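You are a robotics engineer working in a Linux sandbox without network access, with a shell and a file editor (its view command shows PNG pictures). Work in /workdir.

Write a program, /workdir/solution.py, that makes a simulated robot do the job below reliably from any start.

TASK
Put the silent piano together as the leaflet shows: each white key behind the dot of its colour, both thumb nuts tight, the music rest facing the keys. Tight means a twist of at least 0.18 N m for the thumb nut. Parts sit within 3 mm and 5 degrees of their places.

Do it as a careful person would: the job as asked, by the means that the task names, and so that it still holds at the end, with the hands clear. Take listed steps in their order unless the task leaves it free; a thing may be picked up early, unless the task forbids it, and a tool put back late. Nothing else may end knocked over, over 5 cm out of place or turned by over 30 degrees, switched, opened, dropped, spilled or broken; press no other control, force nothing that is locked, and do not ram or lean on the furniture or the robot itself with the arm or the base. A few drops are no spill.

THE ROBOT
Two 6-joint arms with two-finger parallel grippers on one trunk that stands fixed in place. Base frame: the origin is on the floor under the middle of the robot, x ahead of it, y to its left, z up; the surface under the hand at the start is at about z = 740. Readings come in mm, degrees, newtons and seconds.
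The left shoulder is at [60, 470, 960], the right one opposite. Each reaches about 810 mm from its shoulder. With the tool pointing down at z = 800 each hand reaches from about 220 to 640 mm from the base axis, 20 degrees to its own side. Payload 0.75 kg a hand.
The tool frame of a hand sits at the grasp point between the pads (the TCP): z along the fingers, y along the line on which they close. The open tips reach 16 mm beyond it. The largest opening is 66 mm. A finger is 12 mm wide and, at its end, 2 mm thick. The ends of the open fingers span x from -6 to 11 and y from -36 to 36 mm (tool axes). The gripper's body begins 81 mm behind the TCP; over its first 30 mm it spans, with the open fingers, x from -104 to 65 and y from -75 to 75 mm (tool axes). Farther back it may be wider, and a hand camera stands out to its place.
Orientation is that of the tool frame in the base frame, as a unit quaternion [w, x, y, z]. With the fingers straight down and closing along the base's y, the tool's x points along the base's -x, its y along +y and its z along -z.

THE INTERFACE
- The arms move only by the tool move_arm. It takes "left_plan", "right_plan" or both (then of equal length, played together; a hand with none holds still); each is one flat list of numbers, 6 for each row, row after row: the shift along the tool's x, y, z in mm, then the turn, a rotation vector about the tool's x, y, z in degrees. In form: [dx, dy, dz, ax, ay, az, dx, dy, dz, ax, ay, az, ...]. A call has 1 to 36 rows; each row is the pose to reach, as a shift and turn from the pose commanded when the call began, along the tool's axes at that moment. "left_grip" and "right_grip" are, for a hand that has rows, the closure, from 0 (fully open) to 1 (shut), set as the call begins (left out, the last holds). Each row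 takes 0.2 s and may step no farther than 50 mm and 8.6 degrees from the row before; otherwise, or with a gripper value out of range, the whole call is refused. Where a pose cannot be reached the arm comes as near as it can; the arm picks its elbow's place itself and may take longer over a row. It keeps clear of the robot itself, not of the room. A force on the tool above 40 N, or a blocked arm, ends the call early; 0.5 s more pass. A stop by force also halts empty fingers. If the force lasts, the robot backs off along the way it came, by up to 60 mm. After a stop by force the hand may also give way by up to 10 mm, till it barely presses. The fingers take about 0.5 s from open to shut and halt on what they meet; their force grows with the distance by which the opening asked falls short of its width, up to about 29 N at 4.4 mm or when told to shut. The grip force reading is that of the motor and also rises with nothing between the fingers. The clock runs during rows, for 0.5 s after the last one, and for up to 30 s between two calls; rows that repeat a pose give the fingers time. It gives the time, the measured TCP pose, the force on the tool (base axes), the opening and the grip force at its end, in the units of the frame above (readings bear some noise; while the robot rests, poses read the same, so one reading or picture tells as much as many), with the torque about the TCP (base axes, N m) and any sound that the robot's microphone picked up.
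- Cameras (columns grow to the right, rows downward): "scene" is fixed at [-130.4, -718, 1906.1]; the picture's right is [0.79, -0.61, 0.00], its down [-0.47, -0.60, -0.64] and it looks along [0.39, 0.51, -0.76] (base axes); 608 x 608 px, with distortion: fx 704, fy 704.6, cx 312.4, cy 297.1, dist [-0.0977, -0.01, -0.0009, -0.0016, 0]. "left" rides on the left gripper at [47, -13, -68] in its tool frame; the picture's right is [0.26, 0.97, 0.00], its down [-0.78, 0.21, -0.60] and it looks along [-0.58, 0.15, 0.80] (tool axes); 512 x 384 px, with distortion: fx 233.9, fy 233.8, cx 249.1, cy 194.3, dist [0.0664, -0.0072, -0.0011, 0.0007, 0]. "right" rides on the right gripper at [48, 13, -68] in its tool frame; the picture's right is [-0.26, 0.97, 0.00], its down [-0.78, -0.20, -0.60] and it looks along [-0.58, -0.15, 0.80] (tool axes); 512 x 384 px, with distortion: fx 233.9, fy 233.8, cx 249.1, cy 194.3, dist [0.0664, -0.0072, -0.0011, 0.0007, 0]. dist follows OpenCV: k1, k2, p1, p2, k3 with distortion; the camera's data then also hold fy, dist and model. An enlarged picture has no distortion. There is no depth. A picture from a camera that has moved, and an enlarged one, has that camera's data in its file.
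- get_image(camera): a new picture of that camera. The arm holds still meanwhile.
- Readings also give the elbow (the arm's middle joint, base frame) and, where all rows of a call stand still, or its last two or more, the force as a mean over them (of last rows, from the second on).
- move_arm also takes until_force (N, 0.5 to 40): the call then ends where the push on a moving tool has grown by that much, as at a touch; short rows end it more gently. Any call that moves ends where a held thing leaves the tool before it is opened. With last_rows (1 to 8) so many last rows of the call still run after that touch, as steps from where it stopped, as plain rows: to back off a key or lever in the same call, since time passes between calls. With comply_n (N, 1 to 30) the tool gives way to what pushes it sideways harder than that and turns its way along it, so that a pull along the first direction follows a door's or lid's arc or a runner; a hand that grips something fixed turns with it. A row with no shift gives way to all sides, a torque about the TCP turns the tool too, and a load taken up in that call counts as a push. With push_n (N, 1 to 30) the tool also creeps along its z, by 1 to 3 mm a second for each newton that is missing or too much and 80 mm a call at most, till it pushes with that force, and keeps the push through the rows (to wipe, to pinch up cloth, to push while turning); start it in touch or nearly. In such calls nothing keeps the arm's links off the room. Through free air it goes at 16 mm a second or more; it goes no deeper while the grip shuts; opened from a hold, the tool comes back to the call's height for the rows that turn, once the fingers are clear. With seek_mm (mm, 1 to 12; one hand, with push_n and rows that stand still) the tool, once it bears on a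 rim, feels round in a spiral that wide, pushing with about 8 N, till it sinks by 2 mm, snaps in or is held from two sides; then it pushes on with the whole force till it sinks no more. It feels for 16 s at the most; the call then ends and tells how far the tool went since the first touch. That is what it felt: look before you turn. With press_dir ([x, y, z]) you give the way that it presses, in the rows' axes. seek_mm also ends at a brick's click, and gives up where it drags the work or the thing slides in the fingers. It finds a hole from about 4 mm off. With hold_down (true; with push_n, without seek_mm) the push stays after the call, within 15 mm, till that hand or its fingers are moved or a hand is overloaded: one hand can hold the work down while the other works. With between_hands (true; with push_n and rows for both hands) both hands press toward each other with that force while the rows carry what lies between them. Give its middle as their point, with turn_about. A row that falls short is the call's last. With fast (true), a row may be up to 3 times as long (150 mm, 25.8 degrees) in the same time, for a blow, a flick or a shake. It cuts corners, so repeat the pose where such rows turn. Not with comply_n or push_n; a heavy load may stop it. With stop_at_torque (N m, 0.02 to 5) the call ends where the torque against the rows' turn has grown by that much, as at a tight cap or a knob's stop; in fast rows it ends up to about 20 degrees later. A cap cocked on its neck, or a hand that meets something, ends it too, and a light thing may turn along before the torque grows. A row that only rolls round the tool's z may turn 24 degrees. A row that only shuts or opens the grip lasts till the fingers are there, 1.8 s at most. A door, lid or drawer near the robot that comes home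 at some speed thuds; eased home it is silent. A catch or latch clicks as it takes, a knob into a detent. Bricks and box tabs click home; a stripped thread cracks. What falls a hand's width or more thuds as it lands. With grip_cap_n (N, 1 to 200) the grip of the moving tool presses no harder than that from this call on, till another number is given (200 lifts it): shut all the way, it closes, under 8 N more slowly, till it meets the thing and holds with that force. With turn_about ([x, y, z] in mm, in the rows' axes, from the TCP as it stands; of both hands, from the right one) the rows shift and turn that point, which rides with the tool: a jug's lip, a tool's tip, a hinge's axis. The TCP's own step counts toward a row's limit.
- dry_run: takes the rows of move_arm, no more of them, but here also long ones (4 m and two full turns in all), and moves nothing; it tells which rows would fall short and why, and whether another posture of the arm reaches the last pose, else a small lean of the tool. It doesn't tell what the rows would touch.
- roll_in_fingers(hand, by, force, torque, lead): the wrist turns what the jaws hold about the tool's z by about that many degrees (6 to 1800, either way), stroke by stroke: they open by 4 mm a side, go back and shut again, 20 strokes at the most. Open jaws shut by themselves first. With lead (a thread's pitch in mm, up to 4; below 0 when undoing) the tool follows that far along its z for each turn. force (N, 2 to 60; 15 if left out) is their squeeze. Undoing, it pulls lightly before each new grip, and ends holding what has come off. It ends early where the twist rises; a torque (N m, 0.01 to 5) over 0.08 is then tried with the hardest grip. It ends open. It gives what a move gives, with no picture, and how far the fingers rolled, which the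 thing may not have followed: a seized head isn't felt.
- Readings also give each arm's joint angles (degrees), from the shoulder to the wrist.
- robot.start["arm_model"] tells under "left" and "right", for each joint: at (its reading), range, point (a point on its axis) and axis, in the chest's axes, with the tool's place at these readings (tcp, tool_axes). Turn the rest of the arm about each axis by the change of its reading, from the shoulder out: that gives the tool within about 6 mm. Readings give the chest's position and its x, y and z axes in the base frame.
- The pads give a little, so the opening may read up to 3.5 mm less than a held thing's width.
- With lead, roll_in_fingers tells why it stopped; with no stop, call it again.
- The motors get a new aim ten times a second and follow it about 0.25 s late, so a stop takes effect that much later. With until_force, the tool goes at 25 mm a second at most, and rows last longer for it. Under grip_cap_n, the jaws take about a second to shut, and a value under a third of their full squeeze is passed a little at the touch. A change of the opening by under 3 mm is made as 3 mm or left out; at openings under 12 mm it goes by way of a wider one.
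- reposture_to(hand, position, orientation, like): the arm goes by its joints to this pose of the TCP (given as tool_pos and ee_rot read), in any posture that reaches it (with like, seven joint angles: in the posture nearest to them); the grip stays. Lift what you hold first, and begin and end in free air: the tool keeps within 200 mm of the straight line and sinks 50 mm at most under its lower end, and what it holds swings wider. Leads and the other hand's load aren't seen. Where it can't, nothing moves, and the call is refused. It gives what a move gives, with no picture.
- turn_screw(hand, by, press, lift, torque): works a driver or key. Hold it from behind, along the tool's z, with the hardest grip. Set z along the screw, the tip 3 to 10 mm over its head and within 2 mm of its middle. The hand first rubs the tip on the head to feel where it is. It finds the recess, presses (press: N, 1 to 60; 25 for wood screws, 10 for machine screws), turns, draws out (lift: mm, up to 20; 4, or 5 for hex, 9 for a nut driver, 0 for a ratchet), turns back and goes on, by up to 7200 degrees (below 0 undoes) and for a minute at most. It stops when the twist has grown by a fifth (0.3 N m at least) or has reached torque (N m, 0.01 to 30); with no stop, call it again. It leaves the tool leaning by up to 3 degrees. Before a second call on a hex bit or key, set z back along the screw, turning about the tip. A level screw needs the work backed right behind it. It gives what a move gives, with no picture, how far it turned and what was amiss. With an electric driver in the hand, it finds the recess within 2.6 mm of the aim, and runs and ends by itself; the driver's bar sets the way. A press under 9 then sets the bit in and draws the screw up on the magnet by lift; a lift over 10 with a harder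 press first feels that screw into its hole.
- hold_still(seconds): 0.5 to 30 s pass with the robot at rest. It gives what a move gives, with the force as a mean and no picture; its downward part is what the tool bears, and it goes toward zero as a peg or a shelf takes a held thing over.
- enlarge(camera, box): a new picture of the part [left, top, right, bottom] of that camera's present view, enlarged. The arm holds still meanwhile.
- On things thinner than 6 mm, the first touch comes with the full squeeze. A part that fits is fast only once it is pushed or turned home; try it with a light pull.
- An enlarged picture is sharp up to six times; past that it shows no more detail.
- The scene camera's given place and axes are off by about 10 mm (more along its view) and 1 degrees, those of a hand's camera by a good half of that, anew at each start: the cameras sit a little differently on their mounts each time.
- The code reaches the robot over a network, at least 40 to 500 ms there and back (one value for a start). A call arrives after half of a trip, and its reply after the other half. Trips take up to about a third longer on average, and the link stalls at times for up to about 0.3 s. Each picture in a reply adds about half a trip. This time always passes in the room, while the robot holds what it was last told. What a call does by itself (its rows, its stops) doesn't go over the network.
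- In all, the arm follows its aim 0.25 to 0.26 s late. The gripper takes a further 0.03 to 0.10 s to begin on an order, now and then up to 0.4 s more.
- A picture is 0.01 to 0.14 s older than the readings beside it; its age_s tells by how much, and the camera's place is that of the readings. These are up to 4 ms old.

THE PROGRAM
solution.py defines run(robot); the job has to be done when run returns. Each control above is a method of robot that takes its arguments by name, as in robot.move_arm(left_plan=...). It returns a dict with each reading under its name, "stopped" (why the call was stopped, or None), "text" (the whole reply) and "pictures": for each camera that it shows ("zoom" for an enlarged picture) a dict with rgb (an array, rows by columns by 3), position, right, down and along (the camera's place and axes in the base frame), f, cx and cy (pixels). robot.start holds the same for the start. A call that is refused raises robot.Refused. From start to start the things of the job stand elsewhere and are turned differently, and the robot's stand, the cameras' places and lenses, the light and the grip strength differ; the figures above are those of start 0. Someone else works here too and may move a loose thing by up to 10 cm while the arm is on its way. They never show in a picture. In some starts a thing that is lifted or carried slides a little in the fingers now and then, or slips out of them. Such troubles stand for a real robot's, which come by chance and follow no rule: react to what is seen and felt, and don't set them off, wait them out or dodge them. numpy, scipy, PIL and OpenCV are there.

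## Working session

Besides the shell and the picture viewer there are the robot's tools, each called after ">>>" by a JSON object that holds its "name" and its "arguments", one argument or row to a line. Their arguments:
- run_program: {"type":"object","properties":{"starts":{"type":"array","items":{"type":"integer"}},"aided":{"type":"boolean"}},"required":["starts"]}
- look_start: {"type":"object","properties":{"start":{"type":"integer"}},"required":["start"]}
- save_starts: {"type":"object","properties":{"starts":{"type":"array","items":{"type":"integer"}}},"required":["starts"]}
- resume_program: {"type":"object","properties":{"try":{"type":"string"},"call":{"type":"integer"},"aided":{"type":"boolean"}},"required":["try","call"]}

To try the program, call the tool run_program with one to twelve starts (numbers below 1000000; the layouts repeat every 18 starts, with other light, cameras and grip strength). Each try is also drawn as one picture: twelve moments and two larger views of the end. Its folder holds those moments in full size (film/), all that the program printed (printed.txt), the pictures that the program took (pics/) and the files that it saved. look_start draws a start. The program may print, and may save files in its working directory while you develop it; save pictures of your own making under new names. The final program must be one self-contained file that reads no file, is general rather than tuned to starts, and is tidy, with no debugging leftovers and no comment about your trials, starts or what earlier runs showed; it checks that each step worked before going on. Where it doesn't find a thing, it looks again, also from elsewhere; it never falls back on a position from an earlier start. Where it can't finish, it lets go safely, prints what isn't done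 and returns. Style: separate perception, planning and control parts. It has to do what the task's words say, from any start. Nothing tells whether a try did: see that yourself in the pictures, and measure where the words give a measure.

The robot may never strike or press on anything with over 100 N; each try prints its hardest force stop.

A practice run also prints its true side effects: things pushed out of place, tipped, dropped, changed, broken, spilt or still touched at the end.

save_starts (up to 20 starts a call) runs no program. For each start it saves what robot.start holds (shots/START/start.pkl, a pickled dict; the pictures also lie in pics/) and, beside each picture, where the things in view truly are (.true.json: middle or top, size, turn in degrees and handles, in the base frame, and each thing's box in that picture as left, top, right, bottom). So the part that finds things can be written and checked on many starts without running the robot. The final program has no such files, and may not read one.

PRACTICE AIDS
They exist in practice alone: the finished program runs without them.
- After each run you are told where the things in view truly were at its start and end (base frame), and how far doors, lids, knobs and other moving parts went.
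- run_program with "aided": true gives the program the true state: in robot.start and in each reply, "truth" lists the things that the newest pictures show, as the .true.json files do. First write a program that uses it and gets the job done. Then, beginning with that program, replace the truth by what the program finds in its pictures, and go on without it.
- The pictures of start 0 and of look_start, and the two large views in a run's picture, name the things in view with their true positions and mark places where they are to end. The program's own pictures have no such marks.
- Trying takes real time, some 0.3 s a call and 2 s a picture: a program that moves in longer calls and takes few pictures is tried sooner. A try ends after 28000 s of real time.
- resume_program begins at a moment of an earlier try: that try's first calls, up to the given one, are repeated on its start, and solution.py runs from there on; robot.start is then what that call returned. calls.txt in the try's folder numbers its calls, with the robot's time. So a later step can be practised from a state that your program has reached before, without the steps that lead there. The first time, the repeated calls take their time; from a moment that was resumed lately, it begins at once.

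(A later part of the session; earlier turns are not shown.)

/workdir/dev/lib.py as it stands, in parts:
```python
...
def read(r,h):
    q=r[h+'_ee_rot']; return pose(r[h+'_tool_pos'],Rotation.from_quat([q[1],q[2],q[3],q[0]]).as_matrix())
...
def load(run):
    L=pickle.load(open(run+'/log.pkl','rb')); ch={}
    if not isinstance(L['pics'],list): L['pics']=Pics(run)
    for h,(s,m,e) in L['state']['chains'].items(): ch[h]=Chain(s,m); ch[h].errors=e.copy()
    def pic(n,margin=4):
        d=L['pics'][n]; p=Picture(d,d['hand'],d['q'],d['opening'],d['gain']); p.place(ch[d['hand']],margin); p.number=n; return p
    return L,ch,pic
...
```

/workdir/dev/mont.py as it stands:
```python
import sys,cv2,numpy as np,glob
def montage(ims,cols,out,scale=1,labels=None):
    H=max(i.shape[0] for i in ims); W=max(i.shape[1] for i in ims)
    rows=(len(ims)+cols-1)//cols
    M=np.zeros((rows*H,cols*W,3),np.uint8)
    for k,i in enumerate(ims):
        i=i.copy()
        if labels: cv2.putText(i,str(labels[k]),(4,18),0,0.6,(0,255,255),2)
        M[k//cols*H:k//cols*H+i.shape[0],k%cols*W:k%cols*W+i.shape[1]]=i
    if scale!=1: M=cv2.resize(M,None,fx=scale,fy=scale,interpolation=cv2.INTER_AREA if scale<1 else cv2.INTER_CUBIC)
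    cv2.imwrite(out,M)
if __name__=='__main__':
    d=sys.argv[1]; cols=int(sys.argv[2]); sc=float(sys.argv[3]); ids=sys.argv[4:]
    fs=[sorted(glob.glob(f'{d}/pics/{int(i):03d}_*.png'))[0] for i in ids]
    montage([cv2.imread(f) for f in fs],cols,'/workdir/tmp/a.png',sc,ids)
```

```bash
cd /workdir; cat dev/trace.py dev/e9.py dev/lib.py; cat tmp/c1.py; cat tmp/ed.py; ls runs | grep 016; ls runs/016_start16
```

```text
# ---------------------------------------------------------------- development only
import pickle, time, traceback, os
np.set_printoptions(precision=2, suppress=True, linewidth=200)
LOG = {'calls': [], 'pics': 0}; LAST = {}
NOTES = open('notes.txt', 'w')
def note(*a): print('[%d %.0f]' % (len(LOG['calls']), LOG.get('clock', 0)), *a, file=NOTES, flush=True)
CAP = [2000]
class Spy:
    def __init__(s, r): s.r = r; s.start = r.start; s.Refused = r.Refused
    def __getattr__(s, n):
        def f(**kw):
            if LOG.get('clock', 0) > CAP[0]: raise TimeoutError('cap')
            rep = getattr(s.r, n)(**kw)
            LOG['calls'].append((n, kw, {k: v for k, v in rep.items() if k != 'pictures'})); LOG['clock'] = rep.get('clock', LOG.get('clock', 0))
            if n == 'enlarge': LAST.update(rep['pictures']['zoom'], hand=kw['camera'], call=len(LOG['calls']), truth=rep.get('truth')); LOG['pics'] += 1
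            elif n != 'get_image':
                lines = [t for t in rep['text'].split('\n') if not t.startswith(('left_', 'right_', 'chest', 'clock')) and 'joints allow' not in t and t.strip()]
                if rep.get('stopped') or 'reach' in rep['text'] or n not in ('move_arm', 'reposture_to') or 'sound' in rep['text'] or 'heard' in rep['text']: note(n, rep.get('stopped'), lines)
            return rep
        return f
_picture = Arm.picture
def picture(self, *a, **k):
    p = _picture(self, *a, **k); p.number = LOG['pics'] - 1
    LAST.update(q=p.q, opening=p.opening, gain=COLOURS[TABLE] / np.median(self.table_colours or [COLOURS[TABLE]], axis=0), parts=snapshot(JOB[0]))
    pickle.dump(LAST, open('p_%d.pkl' % p.number, 'wb')); return p
Arm.picture = picture
JOB = []
def snapshot(job):
    sc = job.scene
    return [(p.name, p.pose, p.holder, p.in_hand, None if p.seat is None else sc.seats.index(p.seat), None if p.grasp is None else p.grasps.index(p.grasp), p.last_pose) for p in sc.parts]
def state(job):
    return dict(chains={h: (a.chain.shoulder, a.chain.mount, a.chain.errors.copy()) for h, a in job.arms.items()},
                parts=snapshot(job), learned={h: a.learned.copy() for h, a in job.arms.items()},
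                colours={h: list(a.table_colours) for h, a in job.arms.items()}, table=None if job.scene.table is None else (job.scene.table.inland, job.scene.table.heights))
def traced(cls, name, before=None, after=None):
    f = getattr(cls, name)
    def g(self, *a, **k):
        b = before(self, *a, **k) if before else None
        try: r = f(self, *a, **k)
        except Trouble as e:
            if not getattr(e, 'noted', 0): e.noted = 1; note('TROUBLE in', name, e)
            raise
        if after: after(self, b, r, *a, **k)
        return r
    setattr(cls, name, g)
def gdesc(part, g):
    tip = (g.hold @ PAD)[:3, 3]; return '%.0f,%.0f,%.0f/%d yaw%.0f' % (*tip, g.tilt, yaw_of(g.hold)) + (' rescue%s' % g.outward.round() if g.rescue else '')
traced(Job, 'fetch', lambda s, pk: note('FETCH', pk.part.name, pk.hand, gdesc(pk.part, pk.grasp), 'cost %.1f' % pk.cost, 'at', pk.part.pose[:2, 3], '' if pk.spot is None else 'relay to %s' % pk.spot[:2, 3]))
traced(Job, 'insert', lambda s, p, d: note('INSERT', p.name, d.seat.pose[:3, 3], 'lift %.1f' % d.lift, 'q', s.arms[p.holder].chain.joints(d.pose @ inverse(p.in_hand)).round()))
traced(Job, 'set_down', lambda s, p, T: note('SET DOWN', p.name, T[:2, 3]))
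traced(Job, 'step')
traced(Job, 'drag', lambda s, p: note('DRAG', p.name, p.pose[:3, 3], p.pose[2, :3]))
traced(Rig, 'look_from', None, lambda s, b, r, arm, q: note('look', arm.hand, 'pic', r.number, 'doubt %.2f' % s.scene.calibration.doubt(arm.hand), 'missing', [p.name[:5] for p in s.scene.missing()] if len(s.scene.missing()) < 6 else len(s.scene.missing())))
traced(Arm, 'ease', None, lambda s, b, r, T, *a: note('  ease', to_vector(pose(-T[:3, 3]) @ s.tool() @ pose(rotation=T[:3, :3].T)), 'dq', s.q - s.chain.joints(T), s.direction.astype(int)))
traced(Arm, 'grip', None, lambda s, b, r, o, **k: note('  grip', o, '->', s.opening))
FITS = []
traced(Scene, 'close_fit', None, lambda s, b, r, *a: FITS.append('%d/%.2f' % (r.count, r.share)))
def fits(): t = ' '.join(FITS); FITS.clear(); return t
traced(Scene, 'confirm', lambda s, pic, p: p.pose, lambda s, b, r, pic, p: note('  confirm', p.name, 'pic', pic.number, to_vector(inverse(b) @ p.pose), fits()))
traced(Scene, 'measure_hold', lambda s, pic, p: p.in_hand, lambda s, b, r, pic, p: note('  hold pic', pic.number, to_vector(inverse(b) @ p.in_hand), fits()))
traced(Scene, 'above_seat', None, lambda s, b, r, pic, p, seat: note('  above_seat pic', pic.number, r, seat.offsets(s.bed.pose, p.pose).ravel(), fits()))
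def _off(s, b, r, arm, p):
    seat = min(s.scene.open_seats(p), key=lambda seat: np.abs(seat.offsets(s.scene.bed.pose, p.pose)[:, :2]).max()); note('  offsets', seat.offsets(s.scene.bed.pose, p.pose).ravel())
traced(Job, 'sight_on_bed', None, _off)
def run(robot):
    t0, c0 = time.time(), time.process_time(); spy = Spy(robot); job = Job(spy); job.robot = spy; JOB.append(job)
    try: main(job)
    except Exception: print(traceback.format_exc()[-700:]); note(traceback.format_exc())
    finally:
        LOG['state'] = state(job); LOG['start'] = dict(robot.start); pickle.dump(LOG, open('log.pkl', 'wb'))
        print('real %.0f cpu %.0f pics %d' % (time.time() - t0, time.process_time() - c0, LOG['pics']), 'mem', __import__('resource').getrusage(0).ru_maxrss // 1024)
def restore(job, S):
    sc = job.scene
    for h, a in job.arms.items():
        a.chain.shoulder, a.chain.mount, a.chain.errors = S['chains'][h][0], S['chains'][h][1], S['chains'][h][2].copy(); a.table_colours = list(S['colours'][h]); a.learned = S['learned'][h].copy()
    for p, (n, T, holder, in_hand, seat, grasp, *_) in zip(sc.parts, S['parts']):
        p.pose, p.last_pose, p.holder, p.in_hand, p.grasp = T, T, holder, in_hand, None if grasp is None else p.grasps[grasp]
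        if seat is not None: sc.join(p, sc.seats[seat])
    t = sc.table = TableMap.__new__(TableMap); t.inland, t.heights = S['table']
def surveyed(job):
    key = '/workdir/cache/%s.pkl' % '_'.join('%.1f' % v for v in job.robot.start['pictures']['scene']['position'])
    if os.path.exists(key):
        restore(job, pickle.load(open(key, 'rb')))
        for a in job.arms.values(): a.grip(66.0); job.lenses[a.hand] = a.picture()
    else:
        job.survey(); LOG['surveyed'] = (key, state(job))
def zoom(arm,P,size):
    C=arm.chain.camera(arm.q); X=apply(inverse(C),P); u=X[:2]/X[2]*234+[249,194]; w=np.clip(size/X[2]*234/2,45,250)
    u=np.clip(u,[w,w*.75],[512-w,384-w*.75]); return arm.picture([u[0]-w,u[1]-w*.75,u[0]+w,u[1]+w*.75])
traced(Scene, 'find_again', None, lambda s, b, r, pic, p: note('  find_again', p.name, 'pic', pic.number, None if p.pose is None else (p.pose[:3, 3].round(), p.pose[2, :3]), fits()))
traced(Scene, 'sight_offered', lambda s, pic, p: p.pose, lambda s, b, r, pic, p: note('  offered pic', pic.number, to_vector(inverse(b) @ p.pose), fits()))
traced(Job, 'hand_over', lambda s, p: note('HAND OVER', p.name), lambda s, b, r, p: note('  handed', p.holder, gdesc(p, p.grasp), p.pose[:3, 3], [a.q.round() for a in s.arms.values()]))
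traced(Screwing, 'feel', None, lambda s, b, r: note('  feel', r, '' if s.idle_torques is None else r - s.idle_torques))
traced(Job, 'lower', None, lambda s, b, r, arm, p, d: note('  lowered', d.seat.offsets(s.scene.bed.pose, p.pose).ravel()))
traced(Arm, 'sweep', lambda s, tools, **k: note('  RUB') if len(tools) == 12 and not k else None)
traced(Scene, 'follow_bed', lambda s, pic: s.bed.pose, lambda s, b, r, pic: note('  bed pic', pic.number, to_vector(inverse(b) @ s.bed.pose), fits()))
traced(Scene, 'height_on_stud', None, lambda s, b, r, pic, nut, h: note('  on_stud pic', pic.number, r, 'thought %.1f' % h, nut.stud.offsets(s.bed.pose, nut.pose).ravel(), fits()))
traced(Screwing, 'start', lambda s: note('SCREW start stroke', s.stroke, 'end', s.end, 'tilt', s.nut.grasp.tilt))
traced(Screwing, 'check_on_stud', None, lambda s, b, r: note('  on stud', s.seat.offsets(s.scene.bed.pose, s.nut.pose).ravel()))
traced(Screwing, 'twist', lambda s, *a, **k: (s.grip_point(), s.angle()), lambda s, b, r, c, by, move, *a, **k: note('  twist', by, 'stop', r, 'turned %.0f' % (s.angle() - b[1]), 'from', b[0] - s.nut_point(), 'dragged', s.grip_point() - b[0], 'pull', move, 'h %.1f' % s.height))
traced(Screwing, 'regrip'); traced(Screwing, 'tighten')
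traced(Job, 'recover', lambda s: note('RECOVER'))
traced(Scene, 'join', lambda s, p, seat: note('SEATED', p.name))
def main(job):
    job.survey(); LOG['surveyed'] = state(job); note('SURVEYED', [(p.name[:3], None if p.pose is None else p.pose[:2, 3].round().tolist()) for p in job.scene.parts]); print('survey %.0f' % LOG['clock'], end='; ')
    for kind in STEPS:
        try: job.fit_all(kind); print('%s %.0f' % (kind, LOG['clock']), end='; ')
        except (Trouble, job.robot.Refused) as e:
            out = '%s FAILED (%d left) %s %.0f' % (kind, len(job.unseated(kind)), e, LOG['clock']); note(out); print(out, end='; ')
            if kind in ('rail',) or job.scene.held(): break
    job.withdraw()
import os; os.environ["OMP_NUM_THREADS"]=os.environ["OPENBLAS_NUM_THREADS"]="1"
import sys,json,glob,pickle,time; sys.path.insert(0,'/workdir/dev')
for f in sorted(glob.glob('/workdir/src/*.py')): exec(compile(open(f).read(),f,'exec'))
from mont import montage
np.set_printoptions(precision=2,suppress=True,linewidth=200)
def camT(p): return pose(p['position'],orthonormal(np.array([p['right'],p['down'],p['along']]).T))
def read(r,h):
    q=r[h+'_ee_rot']; return pose(r[h+'_tool_pos'],Rotation.from_quat([q[1],q[2],q[3],q[0]]).as_matrix())
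def overlay(pic,bodies,sc=1,reach=1.5):
    im=cv2.resize(np.clip(pic.rgb,0,255).astype(np.uint8)[...,::-1],None,fx=sc,fy=sc,interpolation=cv2.INTER_CUBIC)
    for k,(shape,T) in enumerate(bodies):
        e=Edges(pic,shape,T,bodies[:k]+bodies[k+1:])
        if not len(e.ids): continue
        e.search(T,reach*max(1,pic.f/400)); uv=pic.pixels_of(apply(T,e.points)); m=np.full(len(uv),9.); m[e.found]=np.abs(e.misses(T)[0])/e.slack[e.found]
        for q,mm,f in zip(uv,m,e.found): cv2.circle(im,tuple(np.round((q+.5)*sc-.5).astype(int).tolist()),1,(0,255,0) if mm<.7 else (0,255,255) if f else (0,0,255),-1)
    return im
class Pics:
    def __init__(s,run):
        os.makedirs(run+'/p',exist_ok=True)
        for f in glob.glob(run+'/p_*.pkl'): os.rename(f,f.replace('/p_','/p/'))
        s.run=run; s.ids=sorted(int(os.path.basename(f)[:-4]) for f in glob.glob(run+'/p/*.pkl')); s.n=len(s.ids)
    def __len__(s): return s.n
    def __getitem__(s,n): return pickle.load(open('%s/p/%d.pkl'%(s.run,n),'rb'))
def load(run):
    L=pickle.load(open(run+'/log.pkl','rb')); ch={}
    if not isinstance(L['pics'],list): L['pics']=Pics(run)
    for h,(s,m,e) in L['state']['chains'].items(): ch[h]=Chain(s,m); ch[h].errors=e.copy()
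    def pic(n,margin=4):
        d=L['pics'][n]; p=Picture(d,d['hand'],d['q'],d['opening'],d['gain']); p.place(ch[d['hand']],margin); p.number=n; return p
    return L,ch,pic
def tri(obs):
    A=np.zeros((3,3)); b=np.zeros(3); R=[]
    for p,uv in obs:
        d=unit(p.rays(np.array(uv,float))); M=np.eye(3)-np.outer(d,d); A+=M; b+=M@p.pose[:3,3]; R.append((M,p.pose[:3,3]))
    X=np.linalg.solve(A,b); return X,max(np.linalg.norm(M@(X-o)) for M,o in R)
def ortho(p,T,z,xr,yr,res=0.2):
    xs,ys=np.arange(*xr,res),np.arange(*yr,res)[::-1]; P=np.stack([*np.meshgrid(xs,ys),np.full((len(ys),len(xs)),z)],-1)
    uv=p.pixels_of(apply(T,P)).astype(np.float32); return cv2.remap(np.clip(p.rgb,0,255).astype(np.uint8)[...,::-1],uv[...,0],uv[...,1],cv2.INTER_CUBIC)
def wire(p,bodies,sc=1,im=None):
    im=cv2.resize(np.clip(p.rgb,0,255).astype(np.uint8)[...,::-1],None,fx=sc,fy=sc,interpolation=cv2.INTER_CUBIC) if im is None else im
    for shape,T in bodies:
        for q in p.pixels_of(apply(T,shape.points)):
            if np.abs(q).max()<3000: cv2.circle(im,tuple(np.round((q+.5)*sc-.5).astype(int).tolist()),0,(0,255,0),-1)
    return im
_SC=[]; _BED={}
def scene_at(L,ch,n,fresh=False):
    if not _SC or fresh: _SC[:]=[Scene(ch)]
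    sc=_SC[0]; sc.chains=ch; rows=L['pics'][n]['parts'] if n is not None else L['state']['parts']
    for p,(nm,T,holder,in_hand,seat,grasp,*last) in zip(sc.parts,rows):
        p.pose,p.last_pose,p.holder,p.in_hand,p.grasp=T,last[0] if last else T,holder,in_hand,None if grasp is None or grasp>=len(p.grasps) else p.grasps[grasp]
        p.seat=None if seat is None else sc.seats[seat]
    key=tuple(r[4] for r in rows)
    if key not in _BED: sc.join(sc.bed,None); _BED[key]=(sc.bed.shape,sc.bed.template)
    sc.bed.shape,sc.bed.template=_BED[key]
    if L['state']['table'] is not None: t=sc.table=TableMap.__new__(TableMap); t.inland,t.heights=L['state']['table']
    return sc
exec(open('/workdir/dev/lib.py').read())
L,ch,pic=load('runs/'+sys.argv[1])
for k in range(int(sys.argv[2]),int(sys.argv[3])+1):
    n,kw,r=L['calls'][k-1]
    if n=='enlarge': continue
    h=kw.get('hand') or ('left' if 'left_plan' in kw else 'right'); plan=np.reshape(kw.get(h+'_plan',[0]*6),(-1,6))
    print(k,n[:6],h[0],len(plan),plan[-1].round(0),{a[-6:]:round(float(b),2) for a,b in kw.items() if np.isscalar(b) and a!='hand'},'w',r[h+'_grip_width'],'F',r[h+'_contact_force'],'p',r[h+'_tool_pos'],np.delete(r[h+'_joint angles'],2).round().astype(int),(r['stopped'] or '')[:14],[t[:60] for t in r['text'].split('\n') if 'hear' in t or 'sound' in t] or '')
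def sub(f,a,b,n=1):
    s=open(f).read(); assert s.count(a)>=1,(f,a); open(f,'w').write(s.replace(a,b) if n==0 else s.replace(a,b,n))
def span(f,a,b,new):
    s=open(f).read(); i=s.index(a); j=len(s) if b is None else s.index(b,i+1); open(f,'w').write(s[:i]+new+s[j:])
016_start0
016_start10
016_start12
016_start13
016_start14
016_start15
016_start16
016_start17
016_start3
016_start6
016_start8
016_start9
calls.txt
film
film.png
log.pkl
notes.txt
p
pics
printed.txt
solution.py
```

```bash
cd /workdir; awk -F'[][ ]' '$2>=300 && $2<=392' runs/016_start16/notes.txt | grep -v "grip " | cut -c1-190 | head -90
```

```text
[303 698]   confirm teal key pic 93 [ 1.01 -0.96 -0.11  0.03  0.01 -0.02] 218/0.97
[304 702]   ease [-1.23  0.25  0.45  0.28  0.25  0.15] dq [-0.04 -0.08  0.16  0.8   0.16 -0.81] [ 1  1  1  1 -1 -1]
[307 704]   hold pic 94 [ 0.17 -0.15 -0.38  0.06  0.    0.07] 139/1.00
[307 704] INSERT teal key [10.07 20.   23.5 ] lift 0.0 q [  34.   47.   73.  -11.   41. -139.]
[310 716]   hold pic 95 [ 0.08  0.54 -2.53  2.05 -0.    0.12] 109/0.99
[310 716]   offsets [-0.25  1.4  33.62 -0.9   1.34 36.69]
[311 718]   ease [ 0.48  0.31 -0.8   0.12 -0.21  0.16] dq [-0.01  0.04  0.15 -0.05 -0.45 -0.06] [ 1  1  1 -1 -1  1]
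[312 718]   hold pic 96 [-0.04 -0.01 -0.27  0.32  0.   -0.05] 753/0.96 124/0.99
[312 718]   offsets [-0.34  0.69 20.93 -0.54  0.69 21.74]
[314 721]   hold pic 97 [-0.11 -0.71  1.31 -1.18 -0.   -0.13] 598/0.89 129/0.98
[314 721]   lowered [-0.41  0.79 13.51 -0.69  0.79 13.24]
[317 725]   above_seat pic 98 0.1580259390307971 [ 0.28  0.16 -0.2   0.32  0.15  0.16] 722/0.94 159/1.00 159/1.00 159/1.00
[317 725] FETCH black key right 0,38,11/22 yaw90 cost 1.1 at [ 527.55 -427.21] 
[319 730] TROUBLE in confirm the black key isn't where it was
[322 736]   find_again black key pic 100 (array([ 515., -475.,  760.]), array([ 0.08, -0.09,  0.99])) 0/0.00 0/0.00 0/0.00 0/0.00 11/0.12 0/0.00 0/0.00 32/0.15 11/0.12 0/0.00 137/0.96 86/0.2
[322 736] look right pic 100 doubt 0.49 missing []
[322 736] FETCH black key right 0,-28,15/18 yaw-90 rescue[0. 0. 1.] cost 0.1 at [ 514.53 -474.56] 
[325 748]   confirm black key pic 101 [ 2.11  0.19 -1.74 -1.65  2.93 -0.04] 77/0.47 98/0.58 43/0.26 52/0.55 42/0.15
[326 752]   ease [0.87 0.77 2.27 0.27 0.2  0.22] dq [ 0.03  0.07 -0.57  0.16  0.7  -0.31] [-1  1  1 -1 -1  1]
[327 754]   ease [ 0.38  0.87  1.97 -0.02  0.09  0.18] dq [ 0.13 -0.07 -0.25 -0.04  0.42 -0.04] [-1  1  1 -1 -1  1]
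[329 756] TROUBLE in fetch the fingers didn't close on the black key
[330 758] FETCH black key right 0,-28,14/0 yaw-90 rescue[0. 0. 1.] cost 0.1 at [ 514.55 -476.79] 
[332 760]   confirm black key pic 102 [ -0.72  -1.55  21.85   0.58 178.26  -6.31] 68/0.51 31/0.16 42/0.15 58/0.72 44/0.22
[332 760] TROUBLE in fetch the black key has moved
[333 762] FETCH black key right 0,-28,11/18 yaw-90 rescue[ 0. -0. -1.] cost 1.0 at [ 515.61 -475.54] 
[335 766]   confirm black key pic 103 [  -0.61    4.18   22.32   -0.96 -178.28    5.91] 68/0.63 101/0.55 43/0.15 70/0.63 42/0.15
[335 766] TROUBLE in fetch the black key has moved
[336 768] FETCH black key right 0,22,4/0 yaw-90 rescue[0. 0. 1.] cost 0.1 at [ 515.49 -477.37] 
[338 770]   confirm black key pic 104 [ -1.04   3.98  22.09   1.64 177.63 -10.88] 86/0.41 92/0.55 63/0.15 92/0.65 67/0.23
[338 770] TROUBLE in fetch the black key has moved
[339 772] FETCH black key right 0,-28,12/0 yaw-90 rescue[ 0. -0. -1.] cost 1.0 at [ 522.17 -475.86] 
[341 776]   confirm black key pic 105 [ 0.87 -3.87  0.34 -0.01  0.    0.5 ] 59/0.72 61/0.36 46/0.37 57/0.83 45/0.22
[342 780]   ease [ 0.35 -0.34  0.58  0.26 -0.18  0.16] dq [-0.13 -0.13  0.08  0.19 -0.15 -0.4 ] [-1  1  1 -1 -1  1]
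[344 782] TROUBLE in fetch the fingers didn't close on the black key
[345 783] FETCH black key right -0,22,11/0 yaw-90 rescue[ 0. -0. -1.] cost 1.0 at [ 518.34 -474.88] 
[347 787]   confirm black key pic 106 [ 0.69  4.84 -2.6   1.88 -1.34  0.41] 61/0.15 76/0.45 33/0.27 72/0.86 74/0.50
[348 790]   ease [-0.86 -0.34 -1.21  0.02  0.28  0.08] dq [-0.03  0.16 -0.01 -0.01  0.12 -0.12] [-1  1  1 -1 -1  1]
[350 792] TROUBLE in fetch the fingers didn't close on the black key
[351 794] FETCH black key right 0,-28,10/-25 yaw-90 rescue[ 0. -0. -1.] cost 1.2 at [ 523.68 -474.24] 
[353 798] TROUBLE in confirm the black key isn't where it was
[357 809]   find_again black key pic 108 (array([ 513., -474.,  762.]), array([ 0.08, -0.1 ,  0.99])) 41/0.15 57/0.41 30/0.23 54/0.44 47/0.24 88/0.21 96/0.85 71/0.80 173/0.91 90/0.62 65/0.15
[357 809] look right pic 108 doubt 0.49 missing []
[357 809] FETCH black key right 0,55,4/0 yaw-90 rescue[0. 0. 1.] cost 0.1 at [ 513.28 -473.69] 
[360 822]   confirm black key pic 109 [ 0.98  2.99 -2.52 -1.58  5.16 -0.25] 96/0.55 120/0.59 63/0.69 73/0.90 33/0.26
[361 825]   ease [ 0.63  0.16  1.26 -0.19 -0.38  0.02] dq [ 0.09 -0.3   0.29 -0.18 -0.38  0.14] [ 1  1  1  1 -1 -1]
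[363 828] TROUBLE in fetch the fingers didn't close on the black key
[363 828] black FAILED (5 left) the fingers didn't close on the black key 828
[363 828] FETCH black key right 0,55,6/-25 yaw-90 rescue[0. 0. 1.] cost 0.2 at [ 516.   -474.92] 
[365 830]   confirm black key pic 110 [ 0.96 -2.06 -3.35  1.96  2.68  0.69] 94/0.67 105/0.67 63/1.00 83/0.59 67/0.89
[366 834]   ease [ 1.69 -0.96  1.11  0.05 -0.42  0.12] dq [-0.16 -0.03 -0.1   0.42 -0.25 -0.64] [ 1  1  1  1 -1 -1]
[367 836]   ease [ 1.17 -0.8   0.82 -0.1  -0.47 -0.09] dq [-0.05 -0.08  0.1  -0.07 -0.49  0.04] [ 1  1  1  1 -1 -1]
[369 838] TROUBLE in fetch the fingers didn't close on the black key
[370 840] FETCH black key right 0,22,5/18 yaw-90 rescue[0. 0. 1.] cost 0.2 at [ 513.52 -475.81] 
[372 843]   confirm black key pic 111 [ 3.47  1.86  1.9  -0.41  5.52 -1.16] 4/0.05 137/0.63 69/0.15 62/0.39 72/0.15
[373 846]   ease [-2.36  0.19 -0.15 -0.3   0.82  0.07] dq [ 0.13  0.16 -0.09 -0.31  0.69  0.27] [ 1  1  1  1 -1 -1]
[374 849]   ease [ 0.03  0.24  1.83 -0.27  0.19  0.12] dq [ 0.13 -0.01 -0.32 -0.25  0.49  0.17] [ 1  1  1  1 -1 -1]
[376 851] TROUBLE in fetch the fingers didn't close on the black key
[377 853] FETCH black key right 0,-28,14/0 yaw-90 rescue[0. 0. 1.] cost 0.3 at [ 515.5  -479.39] 
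[379 855]   confirm black key pic 112 [  8.88   2.6   10.3   -1.37 -94.55   1.89] 58/0.45 58/0.32 62/0.76 52/0.15 46/0.25
[379 855] TROUBLE in fetch the black key has moved
[380 857] FETCH black key right -2,-28,13/0 yaw-90 rescue[ 1. -0.  0.] cost 0.8 at [ 518.68 -489.8 ] 
[382 860] TROUBLE in confirm the black key isn't where it was
[386 871]   find_again black key pic 114 (array([ 514., -478.,  760.]), array([ 0.08, -0.09,  0.99])) 67/0.38 95/0.47 61/0.34 48/0.29 59/0.31 87/0.21 99/0.87 163/0.86 75/0.88 92/0.62 63/0.35
[386 871] look right pic 114 doubt 0.49 missing []
[386 871] FETCH black key right 0,92,4/0 yaw-90 rescue[0. 0. 1.] cost 0.2 at [ 513.97 -477.79] 
[389 884]   confirm black key pic 115 [ 0.3   6.02 -0.59 -2.96  6.19 -0.58] 81/0.56 119/0.69 54/0.90 53/1.00 53/0.57
[389 884] TROUBLE in fetch the black key has moved
[390 886] FETCH black key right 0,92,6/-25 yaw-90 rescue[0. 0. 1.] cost 0.3 at [ 519.89 -478.4 ] 
[392 889]   confirm black key pic 116 [ 1.33 -1.41  0.01  0.02  0.01  0.42] 86/0.80 97/0.66 53/0.80 52/0.98 46/0.75
```

```bash
cd /workdir; cat tmp/v4.py; cat tmp/m1.py; python3 tmp/m1.py 016_start16:99 016_start16:100 016_start16:101 016_start16:105 016_start16:108 016_start16:109 2>&1 | tail -3; python3 - <<'E'
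exec(open('/workdir/dev/lib.py').read())
L,ch,pic=load('runs/016_start16')
for n in (99,100,101,108):
    t=L['pics'][n]['truth']
    print(n,[(x['name'],x.get('middle',x.get('centre')),x.get('turn',x.get('yaw'))) for x in t if 'black' in x['name'] or 'rest' in x['name'] or 'rail' in x['name']] if t else None)
print(t[0])
E
```

```text
exec(open('/workdir/dev/lib.py').read())
ims=[]; Z=1.0
for a in sys.argv[1:]:
    run,n=a.split(':'); n=int(n); L,ch,pic=load('runs/'+run); sc=scene_at(L,ch,n); p=pic(n); P=sc.held()
    if P: sc.measure_hold(p,P)
    im=overlay(p,sc.bodies(),Z); cs,_=cv2.findContours(cv2.resize(p.blind.astype(np.uint8),None,fx=Z,fy=Z),cv2.RETR_LIST,cv2.CHAIN_APPROX_SIMPLE); cv2.drawContours(im,cs,-1,(255,0,255),1); cv2.putText(im,a,(5,18),0,0.55,(0,255,255),1); ims.append(im)
while len(ims)%3: ims.append(ims[0]*0)
cv2.imwrite('tmp/v.png',np.vstack([np.hstack(ims[i:i+3]) for i in range(0,len(ims),3)])); print('ok')
import pickle,sys,cv2,os,numpy as np
ims=[]
for a in sys.argv[1:]:
    run,ns=a.split(':')
    for n in ns.split(','):
        im=cv2.resize(np.ascontiguousarray(pickle.load(open('runs/%s/p/%s.pkl'%(run,n),'rb'))['rgb'][...,::-1]),(480,360),interpolation=cv2.INTER_AREA); cv2.putText(im,'%s:%s'%(run,n),(5,18),0,0.55,(0,255,255),1); ims.append(im)
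while len(ims)%3: ims.append(ims[0]*0)
cv2.imwrite('tmp/v.png',np.vstack([np.hstack(ims[i:i+3]) for i in range(0,len(ims),3)])); print('ok')
ok
99 [('black key', [542.0, -418.0, 753.0], -90.0), ('black key', [539.0, -471.0, 753.0], -88.0), ('black key', [519.0, -511.0, 753.0], -90.0), ('black key', [673.0, -551.0, 753.0], -93.0), ('black key', [499.0, -629.0, 753.0], -79.0), ('key rail', [341.0, 125.0, 752.0], -95.0), ('music rest', [331.0, -543.0, 782.0], -89.0)]
100 [('black key', [542.0, -418.0, 753.0], -90.0), ('black key', [539.0, -471.0, 753.0], -88.0), ('black key', [519.0, -511.0, 753.0], -90.0), ('black key', [673.0, -551.0, 753.0], -93.0), ('black key', [499.0, -629.0, 753.0], -79.0), ('key rail', [341.0, 125.0, 752.0], -95.0), ('music rest', [331.0, -543.0, 782.0], -89.0)]
101 [('black key', [542.0, -418.0, 753.0], -90.0), ('black key', [539.0, -471.0, 753.0], -88.0), ('black key', [519.0, -511.0, 753.0], -90.0), ('black key', [673.0, -551.0, 753.0], -93.0), ('black key', [499.0, -629.0, 753.0], -79.0), ('key rail', [341.0, 125.0, 752.0], -95.0), ('music rest', [331.0, -543.0, 782.0], -89.0)]
108 [('black key', [542.0, -418.0, 753.0], -90.0), ('black key', [539.0, -471.0, 753.0], -88.0), ('black key', [519.0, -511.0, 753.0], -90.0), ('black key', [673.0, -551.0, 753.0], -93.0), ('black key', [499.0, -629.0, 753.0], -79.0), ('key rail', [341.0, 125.0, 752.0], -95.0), ('music rest', [331.0, -543.0, 782.0], -89.0)]
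{'name': 'key bed', 'centre': [512.0, -153.0, 772.0], 'size': [244.0, 280.0, 65.0], 'yaw': -85.0, 'tilt': 0, 'foot_top_z': [740.0, 805.0]}
```

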